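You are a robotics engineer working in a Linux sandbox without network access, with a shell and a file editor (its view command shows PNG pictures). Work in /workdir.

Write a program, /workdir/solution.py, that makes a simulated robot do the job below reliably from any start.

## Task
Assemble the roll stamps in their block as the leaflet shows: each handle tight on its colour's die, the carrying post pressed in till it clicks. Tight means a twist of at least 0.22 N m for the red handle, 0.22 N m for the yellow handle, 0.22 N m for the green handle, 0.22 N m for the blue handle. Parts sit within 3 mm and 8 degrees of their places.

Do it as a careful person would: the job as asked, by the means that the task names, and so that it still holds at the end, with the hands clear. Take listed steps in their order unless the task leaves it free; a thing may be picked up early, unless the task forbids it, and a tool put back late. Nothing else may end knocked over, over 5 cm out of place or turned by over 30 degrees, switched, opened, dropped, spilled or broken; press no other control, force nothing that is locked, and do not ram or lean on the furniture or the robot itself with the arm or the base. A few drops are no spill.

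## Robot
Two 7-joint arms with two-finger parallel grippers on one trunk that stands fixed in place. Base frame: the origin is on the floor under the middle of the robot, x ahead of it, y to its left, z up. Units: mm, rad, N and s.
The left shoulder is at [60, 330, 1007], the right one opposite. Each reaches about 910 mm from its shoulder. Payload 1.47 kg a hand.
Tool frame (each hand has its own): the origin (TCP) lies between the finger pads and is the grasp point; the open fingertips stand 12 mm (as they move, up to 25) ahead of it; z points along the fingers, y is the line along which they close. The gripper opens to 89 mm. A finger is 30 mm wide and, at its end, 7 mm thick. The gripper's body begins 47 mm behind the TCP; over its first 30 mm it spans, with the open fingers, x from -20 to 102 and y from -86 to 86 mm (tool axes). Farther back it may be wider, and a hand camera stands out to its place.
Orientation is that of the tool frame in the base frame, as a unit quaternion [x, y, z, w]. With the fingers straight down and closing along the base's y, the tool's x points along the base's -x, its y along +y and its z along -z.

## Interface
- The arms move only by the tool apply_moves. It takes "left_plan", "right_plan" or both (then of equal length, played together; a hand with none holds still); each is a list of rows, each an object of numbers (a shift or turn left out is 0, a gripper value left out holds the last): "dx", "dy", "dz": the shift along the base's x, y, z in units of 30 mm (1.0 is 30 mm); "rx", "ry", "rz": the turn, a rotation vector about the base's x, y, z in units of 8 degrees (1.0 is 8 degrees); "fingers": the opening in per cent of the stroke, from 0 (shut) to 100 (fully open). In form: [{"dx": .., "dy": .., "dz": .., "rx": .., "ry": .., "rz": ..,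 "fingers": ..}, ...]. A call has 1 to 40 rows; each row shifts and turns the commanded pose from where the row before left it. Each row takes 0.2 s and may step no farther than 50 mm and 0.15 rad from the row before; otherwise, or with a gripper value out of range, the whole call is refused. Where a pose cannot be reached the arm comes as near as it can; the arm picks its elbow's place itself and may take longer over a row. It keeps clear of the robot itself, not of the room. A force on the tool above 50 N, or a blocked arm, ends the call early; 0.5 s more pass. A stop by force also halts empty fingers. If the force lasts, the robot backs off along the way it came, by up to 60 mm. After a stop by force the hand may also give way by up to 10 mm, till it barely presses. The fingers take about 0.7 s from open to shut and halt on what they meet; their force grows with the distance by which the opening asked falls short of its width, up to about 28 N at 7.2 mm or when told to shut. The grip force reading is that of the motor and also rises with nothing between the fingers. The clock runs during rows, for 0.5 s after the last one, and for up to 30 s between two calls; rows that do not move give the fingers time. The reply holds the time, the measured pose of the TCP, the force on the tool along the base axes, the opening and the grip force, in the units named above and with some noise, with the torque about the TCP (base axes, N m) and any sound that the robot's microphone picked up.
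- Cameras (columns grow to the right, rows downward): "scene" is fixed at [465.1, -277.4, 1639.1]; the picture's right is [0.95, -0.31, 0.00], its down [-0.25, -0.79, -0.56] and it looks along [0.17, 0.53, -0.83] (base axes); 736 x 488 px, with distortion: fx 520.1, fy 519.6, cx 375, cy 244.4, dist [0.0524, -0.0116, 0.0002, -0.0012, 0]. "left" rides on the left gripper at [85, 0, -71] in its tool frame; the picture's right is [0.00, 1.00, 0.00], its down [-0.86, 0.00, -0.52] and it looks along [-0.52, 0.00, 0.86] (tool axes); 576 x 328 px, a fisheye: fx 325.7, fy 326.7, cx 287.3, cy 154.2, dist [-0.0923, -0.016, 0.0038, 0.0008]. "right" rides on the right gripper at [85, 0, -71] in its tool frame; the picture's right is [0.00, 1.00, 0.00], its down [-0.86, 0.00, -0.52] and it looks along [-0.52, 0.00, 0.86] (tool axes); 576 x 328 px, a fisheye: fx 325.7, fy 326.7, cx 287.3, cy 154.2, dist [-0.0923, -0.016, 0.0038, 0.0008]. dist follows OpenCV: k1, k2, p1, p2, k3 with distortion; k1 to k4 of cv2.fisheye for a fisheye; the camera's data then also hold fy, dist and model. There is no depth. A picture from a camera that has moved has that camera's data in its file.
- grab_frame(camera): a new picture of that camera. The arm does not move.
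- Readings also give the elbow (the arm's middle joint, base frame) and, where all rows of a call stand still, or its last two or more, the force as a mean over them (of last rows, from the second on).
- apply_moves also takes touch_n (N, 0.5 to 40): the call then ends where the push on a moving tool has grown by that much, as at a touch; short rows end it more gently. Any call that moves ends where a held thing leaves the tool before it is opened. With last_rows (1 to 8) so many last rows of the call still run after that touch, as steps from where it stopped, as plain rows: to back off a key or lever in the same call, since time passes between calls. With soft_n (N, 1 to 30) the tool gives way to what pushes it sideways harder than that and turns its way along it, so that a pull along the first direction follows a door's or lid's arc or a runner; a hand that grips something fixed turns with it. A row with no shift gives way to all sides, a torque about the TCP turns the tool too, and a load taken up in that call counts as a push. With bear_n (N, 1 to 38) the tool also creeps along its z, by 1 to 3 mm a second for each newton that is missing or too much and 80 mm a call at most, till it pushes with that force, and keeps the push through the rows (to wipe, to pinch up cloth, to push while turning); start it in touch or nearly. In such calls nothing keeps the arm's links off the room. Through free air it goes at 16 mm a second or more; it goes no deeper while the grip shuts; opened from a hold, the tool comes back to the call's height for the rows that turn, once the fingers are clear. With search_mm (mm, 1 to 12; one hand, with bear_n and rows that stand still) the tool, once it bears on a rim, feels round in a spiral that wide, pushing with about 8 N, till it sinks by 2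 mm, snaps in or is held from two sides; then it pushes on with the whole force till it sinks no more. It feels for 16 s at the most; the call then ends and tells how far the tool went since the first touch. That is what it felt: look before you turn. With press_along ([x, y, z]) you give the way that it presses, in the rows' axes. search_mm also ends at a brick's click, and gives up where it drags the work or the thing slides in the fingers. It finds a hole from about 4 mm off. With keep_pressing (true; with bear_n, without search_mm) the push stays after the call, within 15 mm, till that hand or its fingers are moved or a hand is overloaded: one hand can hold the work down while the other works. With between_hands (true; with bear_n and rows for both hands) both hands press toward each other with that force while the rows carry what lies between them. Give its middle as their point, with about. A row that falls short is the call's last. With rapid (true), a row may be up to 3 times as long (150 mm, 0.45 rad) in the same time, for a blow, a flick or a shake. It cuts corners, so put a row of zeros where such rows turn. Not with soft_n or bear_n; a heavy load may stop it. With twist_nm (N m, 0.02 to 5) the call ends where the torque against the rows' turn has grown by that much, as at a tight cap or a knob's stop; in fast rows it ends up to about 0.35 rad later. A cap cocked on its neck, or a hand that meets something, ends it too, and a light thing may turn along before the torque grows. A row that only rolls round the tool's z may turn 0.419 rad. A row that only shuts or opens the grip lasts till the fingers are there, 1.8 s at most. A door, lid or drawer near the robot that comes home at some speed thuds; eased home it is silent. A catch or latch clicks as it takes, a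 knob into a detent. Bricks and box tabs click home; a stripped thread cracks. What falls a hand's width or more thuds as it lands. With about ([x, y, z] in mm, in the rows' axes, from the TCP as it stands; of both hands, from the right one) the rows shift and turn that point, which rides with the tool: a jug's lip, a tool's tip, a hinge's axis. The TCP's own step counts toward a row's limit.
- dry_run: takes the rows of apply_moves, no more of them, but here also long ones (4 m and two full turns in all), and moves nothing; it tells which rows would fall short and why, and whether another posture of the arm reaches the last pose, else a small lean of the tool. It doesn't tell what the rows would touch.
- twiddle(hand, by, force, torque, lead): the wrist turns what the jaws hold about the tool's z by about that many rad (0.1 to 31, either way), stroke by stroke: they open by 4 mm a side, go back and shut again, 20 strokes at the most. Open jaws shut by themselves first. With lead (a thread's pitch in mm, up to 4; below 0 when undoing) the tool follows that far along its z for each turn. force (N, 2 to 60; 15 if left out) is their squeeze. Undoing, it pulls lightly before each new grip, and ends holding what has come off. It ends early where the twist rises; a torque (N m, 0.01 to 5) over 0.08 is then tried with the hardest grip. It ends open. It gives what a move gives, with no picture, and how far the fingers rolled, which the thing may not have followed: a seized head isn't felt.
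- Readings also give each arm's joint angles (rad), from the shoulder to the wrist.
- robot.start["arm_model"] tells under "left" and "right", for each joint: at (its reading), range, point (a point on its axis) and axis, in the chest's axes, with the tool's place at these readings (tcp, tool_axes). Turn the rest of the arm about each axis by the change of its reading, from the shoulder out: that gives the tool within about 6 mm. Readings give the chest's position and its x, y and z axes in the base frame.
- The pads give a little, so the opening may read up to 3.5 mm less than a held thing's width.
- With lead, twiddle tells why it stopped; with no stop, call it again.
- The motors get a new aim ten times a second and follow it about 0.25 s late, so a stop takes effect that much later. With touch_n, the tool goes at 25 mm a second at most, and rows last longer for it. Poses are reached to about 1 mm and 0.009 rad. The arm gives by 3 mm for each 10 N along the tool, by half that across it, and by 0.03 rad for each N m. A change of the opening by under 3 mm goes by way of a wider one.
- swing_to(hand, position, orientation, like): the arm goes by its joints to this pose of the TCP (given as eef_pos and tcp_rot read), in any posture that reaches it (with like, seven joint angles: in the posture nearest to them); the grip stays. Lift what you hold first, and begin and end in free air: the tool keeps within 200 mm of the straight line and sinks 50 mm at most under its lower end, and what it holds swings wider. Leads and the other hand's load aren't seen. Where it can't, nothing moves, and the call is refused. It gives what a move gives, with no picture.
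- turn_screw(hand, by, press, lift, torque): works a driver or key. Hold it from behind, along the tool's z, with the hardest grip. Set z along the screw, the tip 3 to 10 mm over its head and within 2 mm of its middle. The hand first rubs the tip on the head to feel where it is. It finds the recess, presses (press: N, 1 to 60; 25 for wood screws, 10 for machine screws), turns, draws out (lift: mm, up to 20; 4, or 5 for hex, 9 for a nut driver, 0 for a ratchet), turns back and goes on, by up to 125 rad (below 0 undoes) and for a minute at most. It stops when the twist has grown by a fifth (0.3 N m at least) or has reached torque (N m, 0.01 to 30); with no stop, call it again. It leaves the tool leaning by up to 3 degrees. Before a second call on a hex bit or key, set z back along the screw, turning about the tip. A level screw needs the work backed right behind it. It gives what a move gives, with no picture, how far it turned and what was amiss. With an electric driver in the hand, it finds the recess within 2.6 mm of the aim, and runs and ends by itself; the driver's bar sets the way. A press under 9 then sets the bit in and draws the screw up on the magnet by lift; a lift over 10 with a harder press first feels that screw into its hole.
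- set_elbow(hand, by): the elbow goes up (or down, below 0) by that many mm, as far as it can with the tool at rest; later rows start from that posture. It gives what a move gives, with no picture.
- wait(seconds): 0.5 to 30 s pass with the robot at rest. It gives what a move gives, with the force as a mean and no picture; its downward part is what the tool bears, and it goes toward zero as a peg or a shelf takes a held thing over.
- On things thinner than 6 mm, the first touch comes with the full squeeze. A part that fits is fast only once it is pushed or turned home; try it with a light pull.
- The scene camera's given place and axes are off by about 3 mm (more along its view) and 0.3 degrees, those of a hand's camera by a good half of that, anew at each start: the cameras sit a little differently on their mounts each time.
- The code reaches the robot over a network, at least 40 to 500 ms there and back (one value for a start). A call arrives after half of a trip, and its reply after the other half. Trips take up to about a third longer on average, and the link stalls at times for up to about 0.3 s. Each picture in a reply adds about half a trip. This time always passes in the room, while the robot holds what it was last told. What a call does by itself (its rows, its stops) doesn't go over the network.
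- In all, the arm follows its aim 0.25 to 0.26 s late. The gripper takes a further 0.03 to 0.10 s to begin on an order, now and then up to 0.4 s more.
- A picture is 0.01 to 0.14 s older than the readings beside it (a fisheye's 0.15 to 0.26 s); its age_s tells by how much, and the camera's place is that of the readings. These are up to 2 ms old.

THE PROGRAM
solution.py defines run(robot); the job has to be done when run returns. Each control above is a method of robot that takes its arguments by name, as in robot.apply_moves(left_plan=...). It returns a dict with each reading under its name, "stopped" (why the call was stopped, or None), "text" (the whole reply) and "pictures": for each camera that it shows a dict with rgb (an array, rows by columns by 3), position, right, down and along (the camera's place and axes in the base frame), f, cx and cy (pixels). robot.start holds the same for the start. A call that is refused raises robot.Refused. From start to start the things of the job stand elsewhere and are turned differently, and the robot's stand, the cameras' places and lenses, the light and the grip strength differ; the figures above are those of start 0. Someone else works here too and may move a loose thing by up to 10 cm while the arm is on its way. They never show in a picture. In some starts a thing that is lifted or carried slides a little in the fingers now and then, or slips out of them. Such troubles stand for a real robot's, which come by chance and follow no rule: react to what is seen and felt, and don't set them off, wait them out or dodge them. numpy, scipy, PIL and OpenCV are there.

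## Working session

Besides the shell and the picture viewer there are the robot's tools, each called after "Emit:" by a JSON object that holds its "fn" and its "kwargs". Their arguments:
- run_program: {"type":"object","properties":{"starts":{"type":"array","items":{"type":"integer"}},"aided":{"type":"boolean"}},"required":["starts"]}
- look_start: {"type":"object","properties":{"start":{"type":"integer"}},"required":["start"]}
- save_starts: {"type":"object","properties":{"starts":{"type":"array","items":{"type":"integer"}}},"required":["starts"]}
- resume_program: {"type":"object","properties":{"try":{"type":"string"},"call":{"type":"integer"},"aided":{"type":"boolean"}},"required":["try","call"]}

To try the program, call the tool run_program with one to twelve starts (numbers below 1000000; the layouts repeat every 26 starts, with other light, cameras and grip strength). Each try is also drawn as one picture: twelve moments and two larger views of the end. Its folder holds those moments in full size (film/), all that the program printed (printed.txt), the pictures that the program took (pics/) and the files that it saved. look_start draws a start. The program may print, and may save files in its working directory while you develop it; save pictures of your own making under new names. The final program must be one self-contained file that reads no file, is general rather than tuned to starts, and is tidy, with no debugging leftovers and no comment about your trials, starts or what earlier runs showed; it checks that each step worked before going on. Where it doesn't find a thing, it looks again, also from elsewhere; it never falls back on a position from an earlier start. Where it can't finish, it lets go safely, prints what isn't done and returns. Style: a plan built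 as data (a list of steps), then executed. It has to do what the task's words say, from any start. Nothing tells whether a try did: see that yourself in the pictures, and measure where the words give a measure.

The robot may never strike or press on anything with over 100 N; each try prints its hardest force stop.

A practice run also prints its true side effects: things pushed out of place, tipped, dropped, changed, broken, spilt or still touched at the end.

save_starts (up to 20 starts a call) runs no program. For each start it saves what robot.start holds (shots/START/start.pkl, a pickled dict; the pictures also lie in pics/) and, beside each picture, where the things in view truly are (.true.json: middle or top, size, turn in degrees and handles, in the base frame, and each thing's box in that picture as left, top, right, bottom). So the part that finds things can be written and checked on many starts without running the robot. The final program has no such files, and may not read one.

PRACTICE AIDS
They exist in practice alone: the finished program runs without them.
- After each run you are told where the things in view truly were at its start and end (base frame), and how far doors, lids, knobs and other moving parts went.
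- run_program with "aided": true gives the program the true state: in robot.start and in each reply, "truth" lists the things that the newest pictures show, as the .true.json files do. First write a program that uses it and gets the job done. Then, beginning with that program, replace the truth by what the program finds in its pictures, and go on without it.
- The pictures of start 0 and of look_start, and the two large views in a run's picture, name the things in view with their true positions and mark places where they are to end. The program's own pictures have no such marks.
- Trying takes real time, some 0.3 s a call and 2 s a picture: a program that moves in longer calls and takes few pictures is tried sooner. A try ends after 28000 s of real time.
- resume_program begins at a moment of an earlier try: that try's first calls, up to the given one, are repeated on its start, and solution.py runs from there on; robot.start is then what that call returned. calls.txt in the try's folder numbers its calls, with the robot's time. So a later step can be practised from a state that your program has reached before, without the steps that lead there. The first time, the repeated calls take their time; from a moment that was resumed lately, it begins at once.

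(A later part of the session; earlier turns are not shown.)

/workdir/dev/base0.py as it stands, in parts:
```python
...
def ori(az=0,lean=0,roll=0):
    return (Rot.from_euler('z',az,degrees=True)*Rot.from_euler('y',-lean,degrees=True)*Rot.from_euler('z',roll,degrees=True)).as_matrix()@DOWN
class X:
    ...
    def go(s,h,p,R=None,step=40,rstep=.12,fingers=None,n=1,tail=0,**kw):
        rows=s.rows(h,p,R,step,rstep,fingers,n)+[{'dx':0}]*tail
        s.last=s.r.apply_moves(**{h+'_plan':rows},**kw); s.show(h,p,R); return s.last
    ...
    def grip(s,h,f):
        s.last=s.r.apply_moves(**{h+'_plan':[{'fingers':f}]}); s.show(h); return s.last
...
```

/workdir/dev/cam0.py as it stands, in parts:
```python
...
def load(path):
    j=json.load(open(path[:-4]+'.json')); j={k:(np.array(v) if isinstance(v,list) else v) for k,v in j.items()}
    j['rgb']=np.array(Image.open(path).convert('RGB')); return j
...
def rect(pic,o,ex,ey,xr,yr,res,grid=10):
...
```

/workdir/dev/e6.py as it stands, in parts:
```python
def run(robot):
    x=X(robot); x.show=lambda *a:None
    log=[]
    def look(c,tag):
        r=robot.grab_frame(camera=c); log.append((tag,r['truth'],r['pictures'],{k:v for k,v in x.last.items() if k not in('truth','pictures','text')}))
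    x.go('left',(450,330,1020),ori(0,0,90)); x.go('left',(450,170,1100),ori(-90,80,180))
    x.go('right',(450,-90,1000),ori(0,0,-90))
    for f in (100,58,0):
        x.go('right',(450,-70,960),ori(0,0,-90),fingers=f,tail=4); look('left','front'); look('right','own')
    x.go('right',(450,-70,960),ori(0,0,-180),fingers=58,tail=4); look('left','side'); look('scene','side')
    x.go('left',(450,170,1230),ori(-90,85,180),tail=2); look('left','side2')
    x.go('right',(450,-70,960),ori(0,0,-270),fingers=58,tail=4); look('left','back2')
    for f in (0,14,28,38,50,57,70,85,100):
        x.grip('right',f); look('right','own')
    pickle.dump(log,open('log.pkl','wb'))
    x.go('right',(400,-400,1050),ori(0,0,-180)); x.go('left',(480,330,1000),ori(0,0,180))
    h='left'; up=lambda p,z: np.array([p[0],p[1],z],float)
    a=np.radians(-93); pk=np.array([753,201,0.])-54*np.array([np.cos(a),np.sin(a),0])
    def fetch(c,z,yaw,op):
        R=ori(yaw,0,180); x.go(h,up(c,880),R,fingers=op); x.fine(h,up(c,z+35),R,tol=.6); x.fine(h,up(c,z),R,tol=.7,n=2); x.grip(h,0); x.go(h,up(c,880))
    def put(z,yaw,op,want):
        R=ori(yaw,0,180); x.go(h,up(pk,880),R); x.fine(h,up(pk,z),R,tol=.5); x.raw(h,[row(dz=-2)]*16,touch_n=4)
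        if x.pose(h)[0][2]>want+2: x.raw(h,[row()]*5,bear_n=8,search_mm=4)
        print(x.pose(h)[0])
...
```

Emit:
{"fn": "run_program", "kwargs": {"starts": [2], "aided": true}}

```text
start 2: the program ran to its end; ended at 349 s after 217 calls; force stops 0; side effects: none; picture: runs/009_start2/film.png
truly, at the start (base frame, mm): marble stamp block middle [753.0, 201.0, 756.0], turned -93.0 degrees; red kaiser die middle [690.0, 462.0, 761.0], turned -87.0 degrees; ferrule middle [559.0, 195.0, 745.0], turned -30.0 degrees; yellow cross die middle [621.0, 509.0, 761.0], turned -83.0 degrees; ferrule middle [663.0, 249.0, 745.0], turned 6.0 degrees; green star die middle [823.0, 491.0, 761.0], turned -55.0 degrees; ferrule middle [655.0, 115.0, 745.0], turned 8.0 degrees; blue flower die middle [612.0, 399.0, 761.0], turned -27.0 degrees; ferrule middle [618.0, 177.0, 745.0], turned 17.0 degrees; red handle middle [714.0, -167.0, 770.0], turned -24.0 degrees; yellow handle middle [546.0, 7.0, 770.0], turned -15.0 degrees; green handle middle [726.0, -83.0, 770.0], turned 17.0 degrees; blue handle middle [695.0, -18.0, 770.0], turned -11.0 degrees; carrying post middle [843.0, -113.0, 808.0], turned -105.0 degrees; green sheer curtain middle [410.0, 779.0, 1247.0], its own corners [[297.0, 809.0, 282.0], [704.0, 852.0, 99.0], [660.0, 811.0, 2385.0], [11.0, 789.0, 2385.0]], 3% lying open; starter tin middle [629.0, -300.0, 749.0], turned -84.0 degrees
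truly, at the end (base frame, mm): marble stamp block middle [753.0, 201.0, 756.0], turned -93.0 degrees; red kaiser die middle [690.0, 462.0, 761.0], turned -87.0 degrees; ferrule middle [559.0, 195.0, 745.0], turned -30.0 degrees; yellow cross die middle [621.0, 509.0, 761.0], turned -83.0 degrees; ferrule middle [663.0, 249.0, 745.0], turned 6.0 degrees; green star die middle [823.0, 491.0, 761.0], turned -55.0 degrees; ferrule middle [655.0, 115.0, 745.0], turned 8.0 degrees; blue flower die middle [612.0, 399.0, 761.0], turned -27.0 degrees; ferrule middle [618.0, 177.0, 745.0], turned 17.0 degrees; red handle middle [714.0, -167.0, 770.0], turned -24.0 degrees; yellow handle middle [546.0, 7.0, 770.0], turned -15.0 degrees; green handle middle [726.0, -83.0, 770.0], turned 17.0 degrees; blue handle middle [695.0, -18.0, 770.0], turned -11.0 degrees; carrying post middle [843.0, -113.0, 808.0], turned -105.0 degrees; leaflet middle [992.0, 317.0, 873.0], turned -87.0 degrees; green mailer left front ear middle [566.0, -486.0, 741.0], turned to -0.0 degrees (shut 90.0, open 0.0)
truly, parts that move: green mailer left inner wall turns from 90 (shut) to 0 (open) degrees: 0 at the start, 0 to 0 on the way, 0 at the end; green mailer left front ear turns from 90 (shut) to 0 (open) degrees: -0 at the start, -0 to -0 on the way, -0 at the end
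[ 423.8  380.2 1002.3]
[ 423.8  380.2 1002.3]
[419.3 382.  988.1]
8 [756.  255.2 850.5] 22.2
[-0.02, 0.02, -0.01, -0.02] [-15.0]
[0.06, 0.0, 0.01, 0.04] [-15.0]
[0.0, -0.01, -0.01, 0.03] [-15.0]
[0.02, 0.01, 0.0, 0.03] [-15.0]
[0.01, -0.03, 0.02, -0.01] [-15.0]
[0.02, -0.01, 0.0, 0.0] [-15.0]
[0.0, -0.02, -0.02, 0.0] [-15.0]
[0.01, 0.01, -0.03, 0.01] [-15.0]
[0.01, 0.01, 0.0, -0.01] [-15.0]
[-0.02, 0.02, 0.03, 0.0] [-15.0]
[0.03, 0.02, -0.01, -0.06] [-15.0]
[0.0, -0.01, 0.0, -0.01] [-15.0]
[-0.02, 0.01, -0.01, 0.02] [-15.0]
[-0.01, -0.01, 0.01, 0.01] [-15.0]
[0.03, 0.03, 0.01, -0.01] [-15.0]
[-0.04, 0.01, 0.01, 0.0] [-15.0]
```

```bash
cd /workdir; cat > /tmp/m.py <<'E'
import sys; sys.path.insert(0,'dev')
from cam0 import *
from scipy.spatial.transform import Rotation as Rot
L=pickle.load(open('runs/009_start2/log.pkl','rb'))
ims=[]
for tag,_,pics,rd in L:
    c=list(pics)[0]; p=pics[c]
    print(tag,c,rd['right_width'],rd['left_eef_pos'],rd['left_joint angles'],rd['right_joint angles'])
    R=Rot.from_quat(rd['right_tcp_rot']).as_matrix(); o=rd['right_eef_pos']
    if tag=='front': ims.append(rect(p,o,R[:,1],-R[:,2],(-120,120),(-40,200),.5))
    if tag in('side','side2') : ims.append(rect(p,o,R[:,0],-R[:,2],(-120,120),(-40,200),.5))
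Image.fromarray(np.vstack([np.hstack(ims[:3]),np.hstack(ims[3:6])])).save('/tmp/a.png')
E
python3 /tmp/m.py
```

```text
front left 89.0 [426.3, 380.8, 1025.9] [-2.559, -1.899, 0.464, 2.046, 1.342, 2.698, 3.061] [0.251, 0.002, 0.337, 2.061, 0.0, 1.077, -0.983]
own right 89.0 [426.3, 380.8, 1025.9] [-2.559, -1.899, 0.464, 2.046, 1.342, 2.698, 3.061] [0.251, 0.002, 0.337, 2.061, 0.0, 1.077, -0.983]
front left 52.0 [426.3, 380.8, 1025.8] [-2.559, -1.899, 0.464, 2.046, 1.342, 2.698, 3.061] [0.251, 0.005, 0.337, 2.058, -0.002, 1.079, -0.976]
own right 52.0 [426.3, 380.8, 1025.8] [-2.559, -1.899, 0.464, 2.046, 1.342, 2.698, 3.061] [0.251, 0.005, 0.337, 2.058, -0.002, 1.079, -0.976]
front left 0.0 [426.3, 380.8, 1025.8] [-2.559, -1.899, 0.464, 2.046, 1.342, 2.698, 3.061] [0.251, 0.003, 0.337, 2.056, 0.0, 1.08, -0.983]
own right 0.0 [426.3, 380.8, 1025.8] [-2.559, -1.899, 0.464, 2.046, 1.342, 2.698, 3.061] [0.251, 0.003, 0.337, 2.056, 0.0, 1.08, -0.983]
side left 51.4 [426.3, 380.8, 1025.9] [-2.559, -1.899, 0.464, 2.046, 1.342, 2.698, 3.061] [0.26, 0.009, 0.328, 2.053, 0.002, 1.082, 0.583]
side scene 51.4 [426.3, 380.8, 1025.9] [-2.559, -1.899, 0.464, 2.046, 1.342, 2.698, 3.061] [0.26, 0.009, 0.328, 2.053, 0.002, 1.082, 0.583]
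side2 left 51.4 [426.0, 379.3, 1026.7] [-2.557, -1.897, 0.463, 2.044, 1.339, 2.7, 3.063] [0.26, 0.009, 0.328, 2.053, 0.002, 1.082, 0.583]
back2 left 51.4 [426.1, 379.4, 1026.6] [-2.557, -1.897, 0.463, 2.044, 1.339, 2.698, 3.063] [0.267, 0.009, 0.319, 2.053, 0.003, 1.084, 2.155]
own right 0.0 [426.1, 379.4, 1026.6] [-2.557, -1.897, 0.463, 2.044, 1.339, 2.698, 3.063] [0.267, 0.009, 0.319, 2.053, 0.003, 1.084, 2.155]
own right 12.0 [426.1, 379.4, 1026.6] [-2.557, -1.897, 0.463, 2.044, 1.339, 2.698, 3.063] [0.267, 0.009, 0.319, 2.053, 0.003, 1.084, 2.155]
own right 25.2 [426.1, 379.4, 1026.6] [-2.557, -1.897, 0.463, 2.044, 1.339, 2.698, 3.063] [0.267, 0.009, 0.319, 2.053, 0.003, 1.084, 2.155]
own right 33.8 [426.1, 379.4, 1026.6] [-2.557, -1.897, 0.463, 2.044, 1.339, 2.698, 3.063] [0.267, 0.009, 0.319, 2.053, 0.003, 1.084, 2.155]
own right 44.8 [426.1, 379.4, 1026.6] [-2.557, -1.897, 0.463, 2.044, 1.339, 2.698, 3.063] [0.267, 0.009, 0.319, 2.053, 0.003, 1.084, 2.155]
own right 50.8 [426.1, 379.4, 1026.6] [-2.557, -1.897, 0.463, 2.044, 1.339, 2.698, 3.063] [0.267, 0.009, 0.319, 2.053, 0.003, 1.084, 2.155]
own right 61.9 [426.1, 379.4, 1026.6] [-2.557, -1.897, 0.463, 2.044, 1.339, 2.698, 3.063] [0.267, 0.009, 0.319, 2.053, 0.003, 1.084, 2.155]
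own right 76.0 [426.1, 379.4, 1026.6] [-2.557, -1.897, 0.463, 2.044, 1.339, 2.698, 3.063] [0.267, 0.009, 0.319, 2.053, 0.003, 1.084, 2.155]
own right 88.7 [426.1, 379.4, 1026.6] [-2.557, -1.897, 0.463, 2.044, 1.339, 2.698, 3.063] [0.267, 0.009, 0.319, 2.053, 0.003, 1.084, 2.155]
```

View /tmp/a.png

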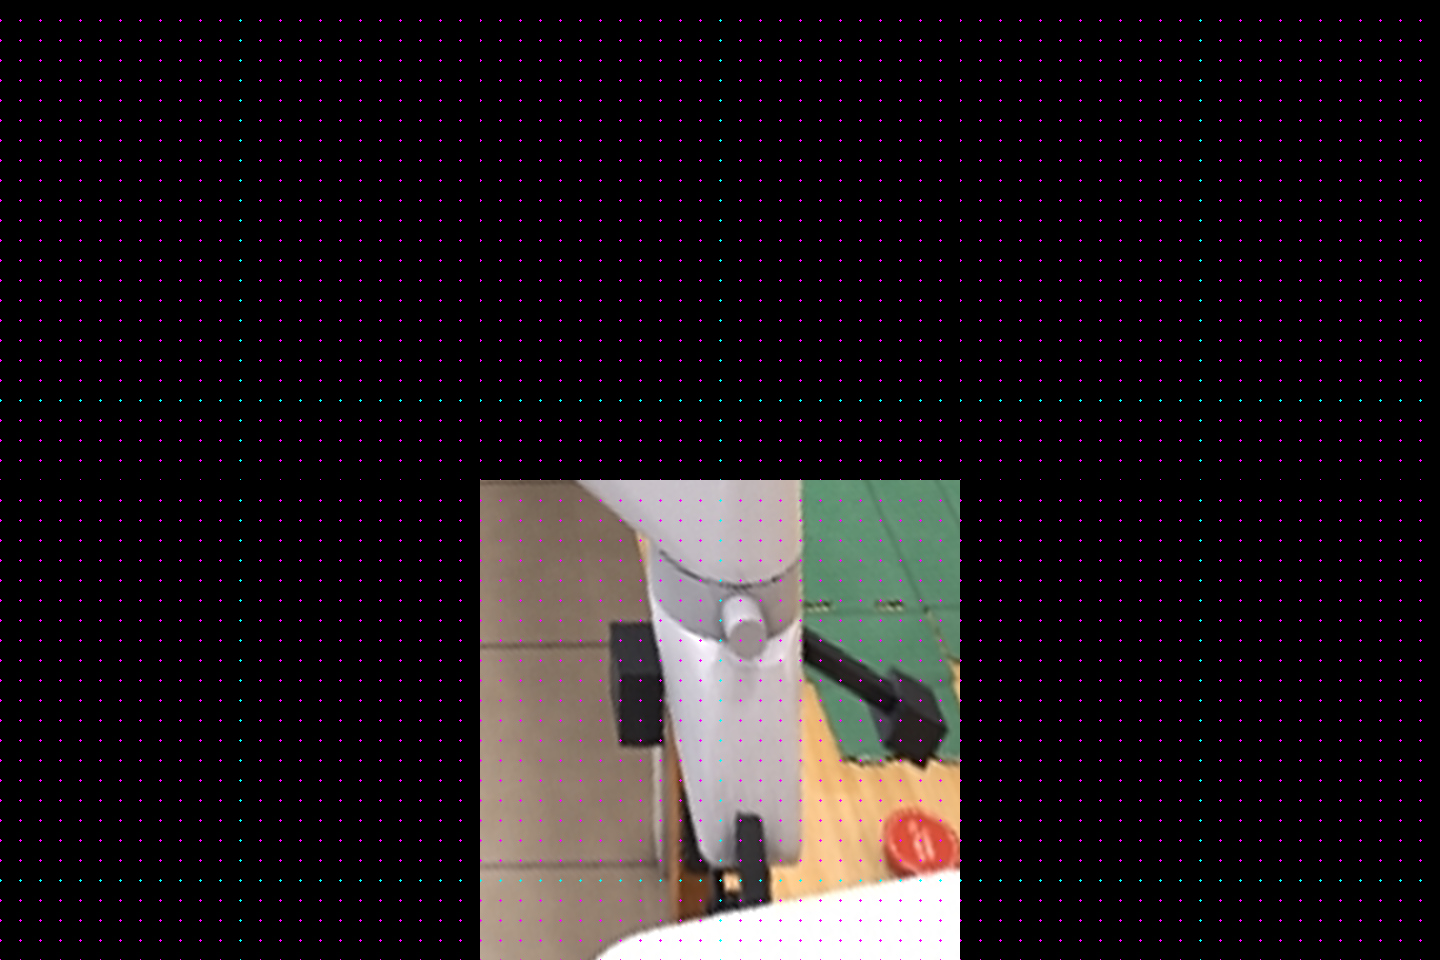

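```bash
cd /workdir; cat > /tmp/m.py <<'E'
import pickle,numpy as np
for s in range(26):
    d=pickle.load(open(f'shots/{s}/start.pkl','rb'))
    if s in(0,1,2,3,4,5,9,18,19,20,22): print(s,d['left_joint angles'],d['left_elbow'],'|',d['right_joint angles'],d['right_elbow'],d['left_tcp_rot'],d['right_tcp_rot'])
for s in (1,5):
    L=pickle.load(open(f'runs/008_start{s}/log.pkl','rb'))
    for tag,_,pics,rd in L:
        h=list(pics)[0]
        if tag.startswith(('survey','grip')): print(s,tag[:14],h,rd[h+'_eef_pos'],rd[h+'_joint angles'],rd[h+'_elbow'])
E
python3 /tmp/m.py
```

```text
0 [-1.609, 0.895, 1.939, 2.039, -0.817, 1.539, -2.595] [99.7, 551.2, 1203.9] | [0.459, -0.079, 0.073, 1.92, 0.005, 1.299, -2.611] [86.4, -312.2, 1304.1] [0.0, 1.0, 0.0, 0.0] [0.0, 1.0, 0.0, 0.0]
1 [1.337, -0.607, -0.808, 2.225, -0.435, 1.381, -2.426] [65.6, 469.2, 1267.1] | [0.122, 0.099, 0.408, 1.677, -0.04, 1.374, -2.606] [133.3, -299.8, 1292.1] [0.0, 1.0, 0.0, 0.0] [0.0, 1.0, 0.0, 0.0]
2 [-0.611, -0.279, -0.295, 2.089, -0.082, 1.321, 2.267] [22.8, 322.5, 1300.7] | [0.229, 0.087, 0.328, 1.717, -0.03, 1.34, -2.58] [128.3, -296.5, 1296.3] [0.0, 1.0, 0.0, 0.0] [0.0, 1.0, 0.0, 0.0]
3 [1.143, -0.752, -0.642, 2.199, -0.422, 1.585, -2.505] [19.5, 497.0, 1247.1] | [0.784, -0.271, -0.124, 1.962, -0.033, 1.449, -2.473] [44.6, -353.4, 1301.4] [0.0, 1.0, 0.0, 0.0] [0.0, 1.0, 0.0, 0.0]
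4 [-1.094, -0.232, 0.798, 2.075, 0.175, 1.236, 2.773] [78.7, 284.4, 1300.7] | [0.798, -0.251, -0.127, 2.012, -0.033, 1.379, -2.461] [47.0, -351.8, 1302.7] [0.0, 1.0, 0.0, 0.0] [0.0, 1.0, 0.0, 0.0]
5 [1.442, -0.757, -0.801, 2.135, -0.517, 1.587, -2.353] [75.5, 506.4, 1244.1] | [0.442, -0.066, 0.094, 1.962, 0.007, 1.246, -2.608] [87.2, -312.2, 1302.9] [0.0, 1.0, 0.0, 0.001] [0.0, 1.0, 0.0, 0.0]
9 [-0.586, -0.276, -0.307, 2.136, -0.086, 1.271, 2.285] [25.7, 324.4, 1304.4] | [-0.908, -0.274, 0.288, 1.957, 0.079, 1.449, 2.503] [52.6, -295.1, 1302.5] [0.0, 1.0, 0.0, 0.0] [0.0, 1.0, 0.0, 0.0]
18 [-0.595, -0.267, -0.314, 2.201, -0.087, 1.196, 2.274] [28.2, 324.5, 1302.5] | [0.764, -0.243, -0.094, 1.967, -0.023, 1.415, -2.464] [47.5, -348.0, 1304.0] [0.0, 1.0, 0.0, 0.0] [0.0, 1.0, 0.0, 0.0]
19 [1.049, -0.56, -0.572, 2.087, -0.291, 1.541, -2.583] [25.0, 448.9, 1278.6] | [-0.873, -0.276, 0.274, 1.981, 0.075, 1.428, 2.522] [51.6, -298.4, 1305.8] [0.0, 1.0, 0.0, 0.0] [0.0, 1.0, 0.0, 0.0]
20 [1.854, -0.829, -1.424, 1.777, -0.819, 1.538, -2.608] [169.6, 517.9, 1210.1] | [0.815, -0.152, -0.302, 1.962, -0.047, 1.326, -2.615] [75.0, -336.8, 1304.3] [-0.001, 1.0, 0.0, 0.0] [0.0, 1.0, 0.0, 0.0]
22 [1.052, -0.539, -0.572, 2.077, -0.281, 1.532, -2.583] [28.3, 443.7, 1278.1] | [0.208, 0.394, 0.3, 1.33, -0.113, 1.433, -2.639] [212.0, -281.2, 1258.4] [0.0, 1.0, 0.0, 0.0] [0.0, 1.0, 0.001, 0.0]
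1 survey left [640.0, 480.3, 939.7] [0.489, 0.267, -0.789, 2.061, 0.723, 0.471, -0.813] [177.8, 310.0, 1278.1]
1 survey left [820.6, 468.8, 939.8] [0.171, 0.862, -0.618, 1.168, 0.778, 0.792, -0.581] [313.4, 318.8, 1165.9]
1 survey left [820.4, 230.2, 939.3] [0.602, 0.866, -0.719, 1.239, 0.653, 0.714, -0.176] [285.4, 215.9, 1169.0]
1 survey left [619.3, 230.4, 941.1] [1.433, 0.267, -1.243, 2.224, 0.379, 0.333, -0.063] [119.4, 243.1, 1285.8]
1 survey right [619.1, -19.0, 940.4] [0.211, 0.36, 0.393, 1.836, -0.721, 0.628, 1.072] [199.2, -279.7, 1264.3]
1 survey right [801.1, -40.3, 939.5] [0.25, 0.944, 0.344, 0.922, -0.621, 0.881, 0.689] [315.4, -248.0, 1138.0]
1 survey right [760.1, -229.6, 940.1] [-0.204, 0.557, 0.433, 1.604, -0.55, 0.553, 0.517] [255.9, -345.9, 1231.8]
1 grip red kaise left [717.7, 395.4, 778.2] [2.573, -1.037, -2.386, 1.26, -0.714, 1.112, 0.141] [307.8, 443.7, 1123.8]
1 grip yellow cr left [632.6, 527.9, 778.7] [2.232, -0.843, -2.405, 1.607, -0.665, 0.949, 0.255] [235.5, 500.8, 1172.1]
1 grip green sta left [726.9, 516.8, 778.9] [2.501, -1.159, -2.393, 0.993, -0.723, 1.22, -0.089] [308.9, 473.4, 1091.0]
1 grip blue flow left [569.4, 394.4, 779.0] [2.217, -0.627, -2.292, 2.028, -0.67, 0.789, 0.506] [212.3, 466.2, 1224.5]
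1 grip ferrule left [546.7, 176.0, 768.7] [1.112, 0.653, -0.853, 2.037, 0.714, 0.78, -0.175] [186.4, 165.5, 1219.2]
1 grip ferrule left [652.5, 200.2, 768.0] [0.817, 0.894, -0.78, 1.59, 0.735, 0.97, -0.209] [258.7, 172.4, 1162.6]
1 grip ferrule left [644.6, 129.9, 769.3] [0.892, 0.909, -0.747, 1.532, 0.702, 0.981, -0.066] [249.0, 154.5, 1158.0]
1 grip ferrule left [574.0, 97.6, 767.8] [1.08, 0.759, -0.757, 1.805, 0.679, 0.859, 0.002] [197.7, 147.1, 1191.7]
1 grip red handl right [727.0, -149.6, 803.1] [0.01, 1.016, 0.466, 1.054, -0.435, 1.145, 0.461] [332.9, -304.1, 1119.2]
1 grip yellow ha right [549.5, -2.9, 799.9] [0.166, 0.665, 0.506, 1.696, -0.401, 0.89, 0.84] [271.7, -269.6, 1209.9]
1 grip green han right [631.9, -14.4, 800.5] [0.175, 0.878, 0.489, 1.325, -0.435, 1.045, 0.731] [307.0, -260.4, 1158.1]
1 grip blue hand right [539.7, -119.1, 800.7] [-0.059, 0.464, 0.503, 2.007, -0.326, 0.749, 0.639] [233.6, -315.9, 1247.6]
5 survey left [641.6, 479.6, 941.8] [0.548, 0.284, -0.853, 2.053, 0.763, 0.487, -0.843] [176.7, 302.8, 1276.9]
5 survey left [819.0, 469.3, 939.3] [0.216, 0.883, -0.7, 1.175, 0.853, 0.813, -0.611] [313.0, 307.5, 1160.7]
5 survey left [820.5, 228.2, 939.3] [0.637, 0.89, -0.778, 1.234, 0.714, 0.73, -0.195] [280.9, 210.5, 1160.5]
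5 survey left [618.2, 233.8, 939.6] [1.468, 0.309, -1.288, 2.218, 0.496, 0.354, -0.154] [121.3, 231.8, 1281.6]
5 survey right [617.4, -18.7, 938.0] [0.433, 0.333, 0.141, 1.861, -0.599, 0.572, 1.004] [188.8, -264.1, 1265.1]
5 survey right [801.6, -42.2, 939.5] [0.337, 0.922, 0.155, 0.937, -0.438, 0.84, 0.621] [306.9, -234.7, 1142.8]
5 survey right [760.5, -228.8, 941.6] [-0.016, 0.524, 0.202, 1.614, -0.349, 0.515, 0.394] [249.8, -323.6, 1236.6]
5 grip red kaise left [676.5, 424.2, 779.0] [2.414, -0.925, -2.353, 1.501, -0.728, 1.021, 0.337] [278.2, 473.6, 1152.5]
5 grip yellow cr left [693.5, 511.7, 777.6] [2.328, -1.096, -2.253, 1.257, -0.848, 1.171, -0.651] [276.5, 499.1, 1114.4]
5 grip blue flow left [554.4, 350.8, 778.7] [2.239, -0.592, -2.248, 2.107, -0.686, 0.761, 0.712] [211.3, 454.1, 1234.2]
5 grip ferrule left [540.7, 265.1, 769.8] [2.396, -0.595, -2.244, 2.142, -0.703, 0.735, 0.62] [228.3, 430.4, 1232.9]
5 grip ferrule left [626.0, 322.2, 769.1] [2.433, -0.812, -2.293, 1.789, -0.761, 0.904, 0.48] [264.1, 452.6, 1182.9]
5 grip ferrule left [651.9, 196.0, 769.4] [2.738, -0.916, -2.32, 1.583, -0.768, 0.993, 0.66] [311.9, 393.9, 1159.5]
5 grip ferrule left [619.2, 138.5, 768.7] [2.801, -0.881, -2.3, 1.665, -0.777, 0.963, 0.791] [305.7, 374.5, 1164.0]
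5 grip red handl right [750.3, -195.9, 799.7] [0.099, 1.065, 0.195, 0.904, -0.188, 1.187, 0.271] [337.7, -293.2, 1104.0]
5 grip yellow ha right [553.7, 6.1, 801.7] [0.38, 0.635, 0.26, 1.667, -0.202, 0.866, 0.724] [253.3, -239.1, 1211.2]
5 grip blue hand right [633.7, -147.8, 800.1] [0.14, 0.644, 0.202, 1.649, -0.159, 0.862, 0.4] [274.5, -286.2, 1211.0]
```

```bash
cd /workdir; python3 - <<'E'
s=open('dev/e6.py').read()
s=s.replace("    x.go('left',(450,330,1020),ori(0,0,90)); x.go('left',(450,170,1100),ori(-90,80,180))\n","""    def home(h,p):
        x.last=robot.swing_to(hand=h,position=list(p),orientation=[float(v) for v in Rot.from_matrix(ori(0,0,180)).as_quat()],like=[0,.3,0,1.6,0,1.3,0]); print(x.last['clock'],x.last[h+'_joint angles'],x.last[h+'_eef_pos'])
    home('left',(560,400,1050)); home('right',(560,-330,1050))
    x.go('left',(520,170,1080),ori(-90,70,180)); print(x.last['left_joint angles'],x.last['left_eef_pos'])
""").replace("(450,-90,1000)","(520,-90,1000)").replace("(450,-70,960)","(520,-70,960)").replace("(450,170,1230),ori(-90,85,180)","(520,190,1180),ori(-90,80,180)")
s=s.replace("x.go('right',(400,-400,1050),ori(0,0,-180)); x.go('left',(480,330,1000),ori(0,0,180))","home('right',(560,-400,1050)); home('left',(560,400,1050))")
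s=s.replace("    for f in (0,14,28,38,50,57,70,85,100):\n        x.grip('right',f); look('right','own')\n","")
open('dev/e6.py','w').write(s)
E
cat dev/base0.py dev/e6.py > solution.py
```

```text
(no output)
```

Emit:
{"fn": "run_program", "kwargs": {"starts": [2], "aided": true}}

```text
start 2: the program ran to its end; ended at 296 s after 184 calls; force stops 0; side effects: stamp cross handle is still touched; picture: runs/010_start2/film.png
truly, at the start (base frame, mm): marble stamp block middle [753.0, 201.0, 756.0], turned -93.0 degrees; red kaiser die middle [690.0, 462.0, 761.0], turned -87.0 degrees; ferrule middle [559.0, 195.0, 745.0], turned -30.0 degrees; yellow cross die middle [621.0, 509.0, 761.0], turned -83.0 degrees; ferrule middle [663.0, 249.0, 745.0], turned 6.0 degrees; green star die middle [823.0, 491.0, 761.0], turned -55.0 degrees; ferrule middle [655.0, 115.0, 745.0], turned 8.0 degrees; blue flower die middle [612.0, 399.0, 761.0], turned -27.0 degrees; ferrule middle [618.0, 177.0, 745.0], turned 17.0 degrees; red handle middle [714.0, -167.0, 770.0], turned -24.0 degrees; yellow handle middle [546.0, 7.0, 770.0], turned -15.0 degrees; green handle middle [726.0, -83.0, 770.0], turned 17.0 degrees; blue handle middle [695.0, -18.0, 770.0], turned -11.0 degrees; carrying post middle [843.0, -113.0, 808.0], turned -105.0 degrees; green sheer curtain middle [410.0, 779.0, 1247.0], its own corners [[297.0, 809.0, 282.0], [704.0, 852.0, 99.0], [660.0, 811.0, 2385.0], [11.0, 789.0, 2385.0]], 3% lying open; starter tin middle [629.0, -300.0, 749.0], turned -84.0 degrees
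truly, at the end (base frame, mm): marble stamp block middle [753.0, 201.0, 756.0], turned -93.0 degrees; red kaiser die middle [690.0, 462.0, 761.0], turned -87.0 degrees; ferrule middle [559.0, 195.0, 745.0], turned -30.0 degrees; yellow cross die middle [756.0, 254.0, 782.0], turned -95.0 degrees; ferrule middle [663.0, 249.0, 745.0], turned 6.0 degrees; green star die middle [823.0, 491.0, 761.0], turned -55.0 degrees; ferrule middle [655.0, 115.0, 745.0], turned 8.0 degrees; blue flower die middle [612.0, 399.0, 761.0], turned -27.0 degrees; ferrule middle [756.0, 254.0, 789.0], turned 14.0 degrees; red handle middle [714.0, -167.0, 770.0], turned -24.0 degrees; yellow handle middle [756.0, 254.0, 824.0], turned -39.0 degrees; green handle middle [726.0, -83.0, 770.0], turned 17.0 degrees; blue handle middle [695.0, -18.0, 770.0], turned -11.0 degrees; carrying post middle [843.0, -113.0, 808.0], turned -105.0 degrees; leaflet middle [992.0, 317.0, 873.0], turned -87.0 degrees; green mailer left front ear middle [566.0, -486.0, 741.0], turned to -0.0 degrees (shut 90.0, open 0.0)
truly, parts that move: green mailer left inner wall turns from 90 (shut) to 0 (open) degrees: 0 at the start, 0 to 0 on the way, 0 at the end; green mailer left front ear turns from 90 (shut) to 0 (open) degrees: -0 at the start, -0 to -0 on the way, -0 at the end
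3.5 [-0.119, 0.091, -0.021, 1.693, 0.002, 1.361, -0.136] [560.4, 399.9, 1050.0]
7.2 [-0.195, 0.07, 0.199, 1.721, -0.009, 1.351, 0.005] [559.6, -330.6, 1050.1]
[0.007, 0.031, -0.157, 2.049, 1.201, 1.527, -2.093] [520.2, 169.4, 1079.1]
34.9 [-0.117, 0.084, -0.023, 1.703, 0.002, 1.351, -0.141] [560.1, -400.2, 1050.1]
37.8 [0.047, 0.091, -0.199, 1.696, 0.021, 1.356, -0.154] [560.4, 400.6, 1050.0]
[756.3 254.7 795.9]
[755.  254.7 811.5]
[755.5 255.5 856.5]
7 [756.  254.8 850.4] 27.6
[0.01, -0.02, 0.0, 0.03] [-18.0]
[0.14, 0.11, 0.08, 0.05] [-21.0]
[0.18, 0.13, 0.1, 0.07] [-24.0]
[0.19, 0.19, 0.14, 0.12] [-27.0]
[0.24, 0.2, 0.13, 0.1] [-30.0]
[0.36, 0.24, 0.19, 0.14] [-33.0]
[0.39, 0.24, 0.2, 0.13] [-34.0]
[0.31, 0.22, 0.19, 0.16] [-35.0]
[0.23, 0.16, 0.19, 0.13] [-35.0]
[0.27, 0.21, 0.15, 0.11] [-35.0]
[0.29, 0.22, 0.18, 0.12] [-36.0]
[0.33, 0.27, 0.19, 0.17] [-37.0]
[0.36, 0.26, 0.22, 0.18] [-37.0]
[0.34, 0.32, 0.22, 0.17] [-38.0]
[0.29, 0.22, 0.21, 0.19] [-38.0]
[0.28, 0.25, 0.19, 0.15] [-39.0]
```

```bash
cd /workdir; ls; ls dev runs; cat dev/base0.py; cat dev/cam0.py; cat dev/mont.py
```

```text
dev
pics
runs
shots
solution.py
start0
dev:
base0.py
cam0.py
e1.py
e2.py
e3.py
e4.py
e5.py
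e6.py
mont.py

runs:
003_start5
004_start0
005_start0
006_start0
007_start0
008_start1
008_start2
008_start3
008_start4
008_start5
008_start6
008_start7
008_start8
009_start2
010_start2
import pickle, numpy as np
from scipy.spatial.transform import Rotation as Rot
DOWN=np.diag([-1.,1,-1])
def ori(az=0,lean=0,roll=0):
    return (Rot.from_euler('z',az,degrees=True)*Rot.from_euler('y',-lean,degrees=True)*Rot.from_euler('z',roll,degrees=True)).as_matrix()@DOWN
class X:
    def __init__(s,robot):
        s.r=robot; s.last=robot.start; s.n=0
    def pose(s,h):
        return np.array(s.last[h+'_eef_pos'],float),Rot.from_quat(s.last[h+'_tcp_rot']).as_matrix()
    def rows(s,h,p,R=None,step=40,rstep=.12,fingers=None,n=1):
        p0,R0=s.pose(h)
        if R is None: R=R0
        d=np.array(p,float)-p0; w=Rot.from_matrix(R@R0.T).as_rotvec()
        n=max(n,int(np.ceil(np.linalg.norm(d)/step)),int(np.ceil(np.linalg.norm(w)/rstep)))
        d=d/n/30; w=np.degrees(w)/n/8
        r=dict(dx=d[0],dy=d[1],dz=d[2],rx=w[0],ry=w[1],rz=w[2]); r={k:float(v) for k,v in r.items()}
        if fingers is not None: r['fingers']=fingers
        return [dict(r) for _ in range(n)]
    def go(s,h,p,R=None,step=40,rstep=.12,fingers=None,n=1,tail=0,**kw):
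        rows=s.rows(h,p,R,step,rstep,fingers,n)+[{'dx':0}]*tail
        s.last=s.r.apply_moves(**{h+'_plan':rows},**kw); s.show(h,p,R); return s.last
    def show(s,h,p=None,R=None):
        l=s.last; q,Q=s.pose(h)
        e='' if p is None else f' err {np.round(q-p,1)}'
        if R is not None: e+=f' rot {np.round(np.degrees(Rot.from_matrix(Q@R.T).as_rotvec()),2)}'
        print(l['clock'],h,q,e,'F',l[h+'_contact_force'],'T',l[h+'_ft_torque'],'w',l[h+'_width'],l[h+'_gripper_force'],'stop',l['stopped'],list(l.get('pictures',{})))
    def grip(s,h,f):
        s.last=s.r.apply_moves(**{h+'_plan':[{'fingers':f}]}); s.show(h); return s.last
    def snap(s,cam,name):
        r=s.r.grab_frame(camera=cam)
        pickle.dump(r,open(f'{name}.pkl','wb')); return r
    def truth(s,name,r=None):
        return [t for t in (r or s.r.start)['truth'] if t['name']==name]
    def fine(s,h,p,R=None,tol=.2,n=4):
        if R is None: R=s.pose(h)[1]
        for i in range(n):
            s.go(h,p,R,tail=1)
            if np.linalg.norm(s.pose(h)[0]-p)<tol: break
    def raw(s,h,rows,**kw):
        s.last=s.r.apply_moves(**{h+'_plan':rows},**kw); s.show(h); s.extra(); return s.last
    def extra(s):
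        for l in s.last['text'].split('\n'):
            if not l.startswith(('left_','right_','chest','clock')): print('     |',l)
    def call(s,h,name,**kw):
        s.last=getattr(s.r,name)(**kw); s.show(h); s.extra(); return s.last
    def tr(s,*names,cam='left'):
        r=s.r.grab_frame(camera=cam)
        for t in r['truth']:
            if t['name'] in names: print('     T',t['name'],t['centre'],t.get('yaw'),t.get('tilt'))
        return r
def row(dx=0,dy=0,dz=0,rz=0,**k): return dict(dx=dx/30,dy=dy/30,dz=dz/30,rz=rz/8,**k)
import numpy as np, cv2, json, pickle
from PIL import Image
def load(path):
    j=json.load(open(path[:-4]+'.json')); j={k:(np.array(v) if isinstance(v,list) else v) for k,v in j.items()}
    j['rgb']=np.array(Image.open(path).convert('RGB')); return j
def proj(pic,P):
    R=np.array([pic['right'],pic['down'],pic['along']]); q=(np.asarray(P,float)-pic['position'])@R.T
    k=pic['dist']
    if pic['model']=='fisheye':
        r=np.hypot(q[...,0],q[...,1])+1e-9; t=np.arctan2(r,q[...,2]); t2=t*t
        s=t*(1+t2*(k[0]+t2*(k[1]+t2*(k[2]+t2*k[3]))))/r; x,y=q[...,0]*s,q[...,1]*s
    else:
        a,b=q[...,0]/q[...,2],q[...,1]/q[...,2]; r2=a*a+b*b; s=1+r2*(k[0]+r2*(k[1]+r2*k[4]))
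        x=a*s+2*k[2]*a*b+k[3]*(r2+2*a*a); y=b*s+k[2]*(r2+2*b*b)+2*k[3]*a*b
    return np.stack([pic['f']*x+pic['cx'],pic['fy']*y+pic['cy']],-1)
def rect(pic,o,ex,ey,xr,yr,res,grid=10):
    xs=np.arange(xr[0],xr[1],res); ys=np.arange(yr[1],yr[0],-res)
    P=np.array(o,float)+xs[None,:,None]*np.array(ex)+ys[:,None,None]*np.array(ey)
    uv=proj(pic,P).astype(np.float32); im=cv2.remap(pic['rgb'],uv[...,0],uv[...,1],cv2.INTER_CUBIC)
    if grid:
        for x in range(int(np.ceil(xr[0]/grid))*grid,int(xr[1]),grid):
            for y in range(int(np.ceil(yr[0]/grid))*grid,int(yr[1]),grid):
                cv2.circle(im,(int(round((x-xr[0])/res)),int(round((yr[1]-y)/res))),1,(255,0,255) if x and y else (0,255,255),-1)
    return im
import sys
from PIL import Image, ImageDraw
def mont(files,out,cols=2,scale=1.0,rot=False):
    ims=[Image.open(f).convert('RGB') for f in files]
    if rot: ims=[i.rotate(180) for i in ims]
    ims=[i.resize((int(i.width*scale),int(i.height*scale)),Image.BICUBIC) for i in ims]
    w=max(i.width for i in ims); h=max(i.height for i in ims)
    W=Image.new('RGB',(w*cols,h*((len(ims)+cols-1)//cols)))
    for k,m in enumerate(ims):
        ImageDraw.Draw(m).text((3,3),files[k].split('/')[-1],fill=(255,0,255))
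        W.paste(m,((k%cols)*w,(k//cols)*h))
    W.save(out)
if __name__=='__main__':
    mont(sys.argv[5:],sys.argv[1],int(sys.argv[2]),float(sys.argv[3]),bool(int(sys.argv[4])))
```

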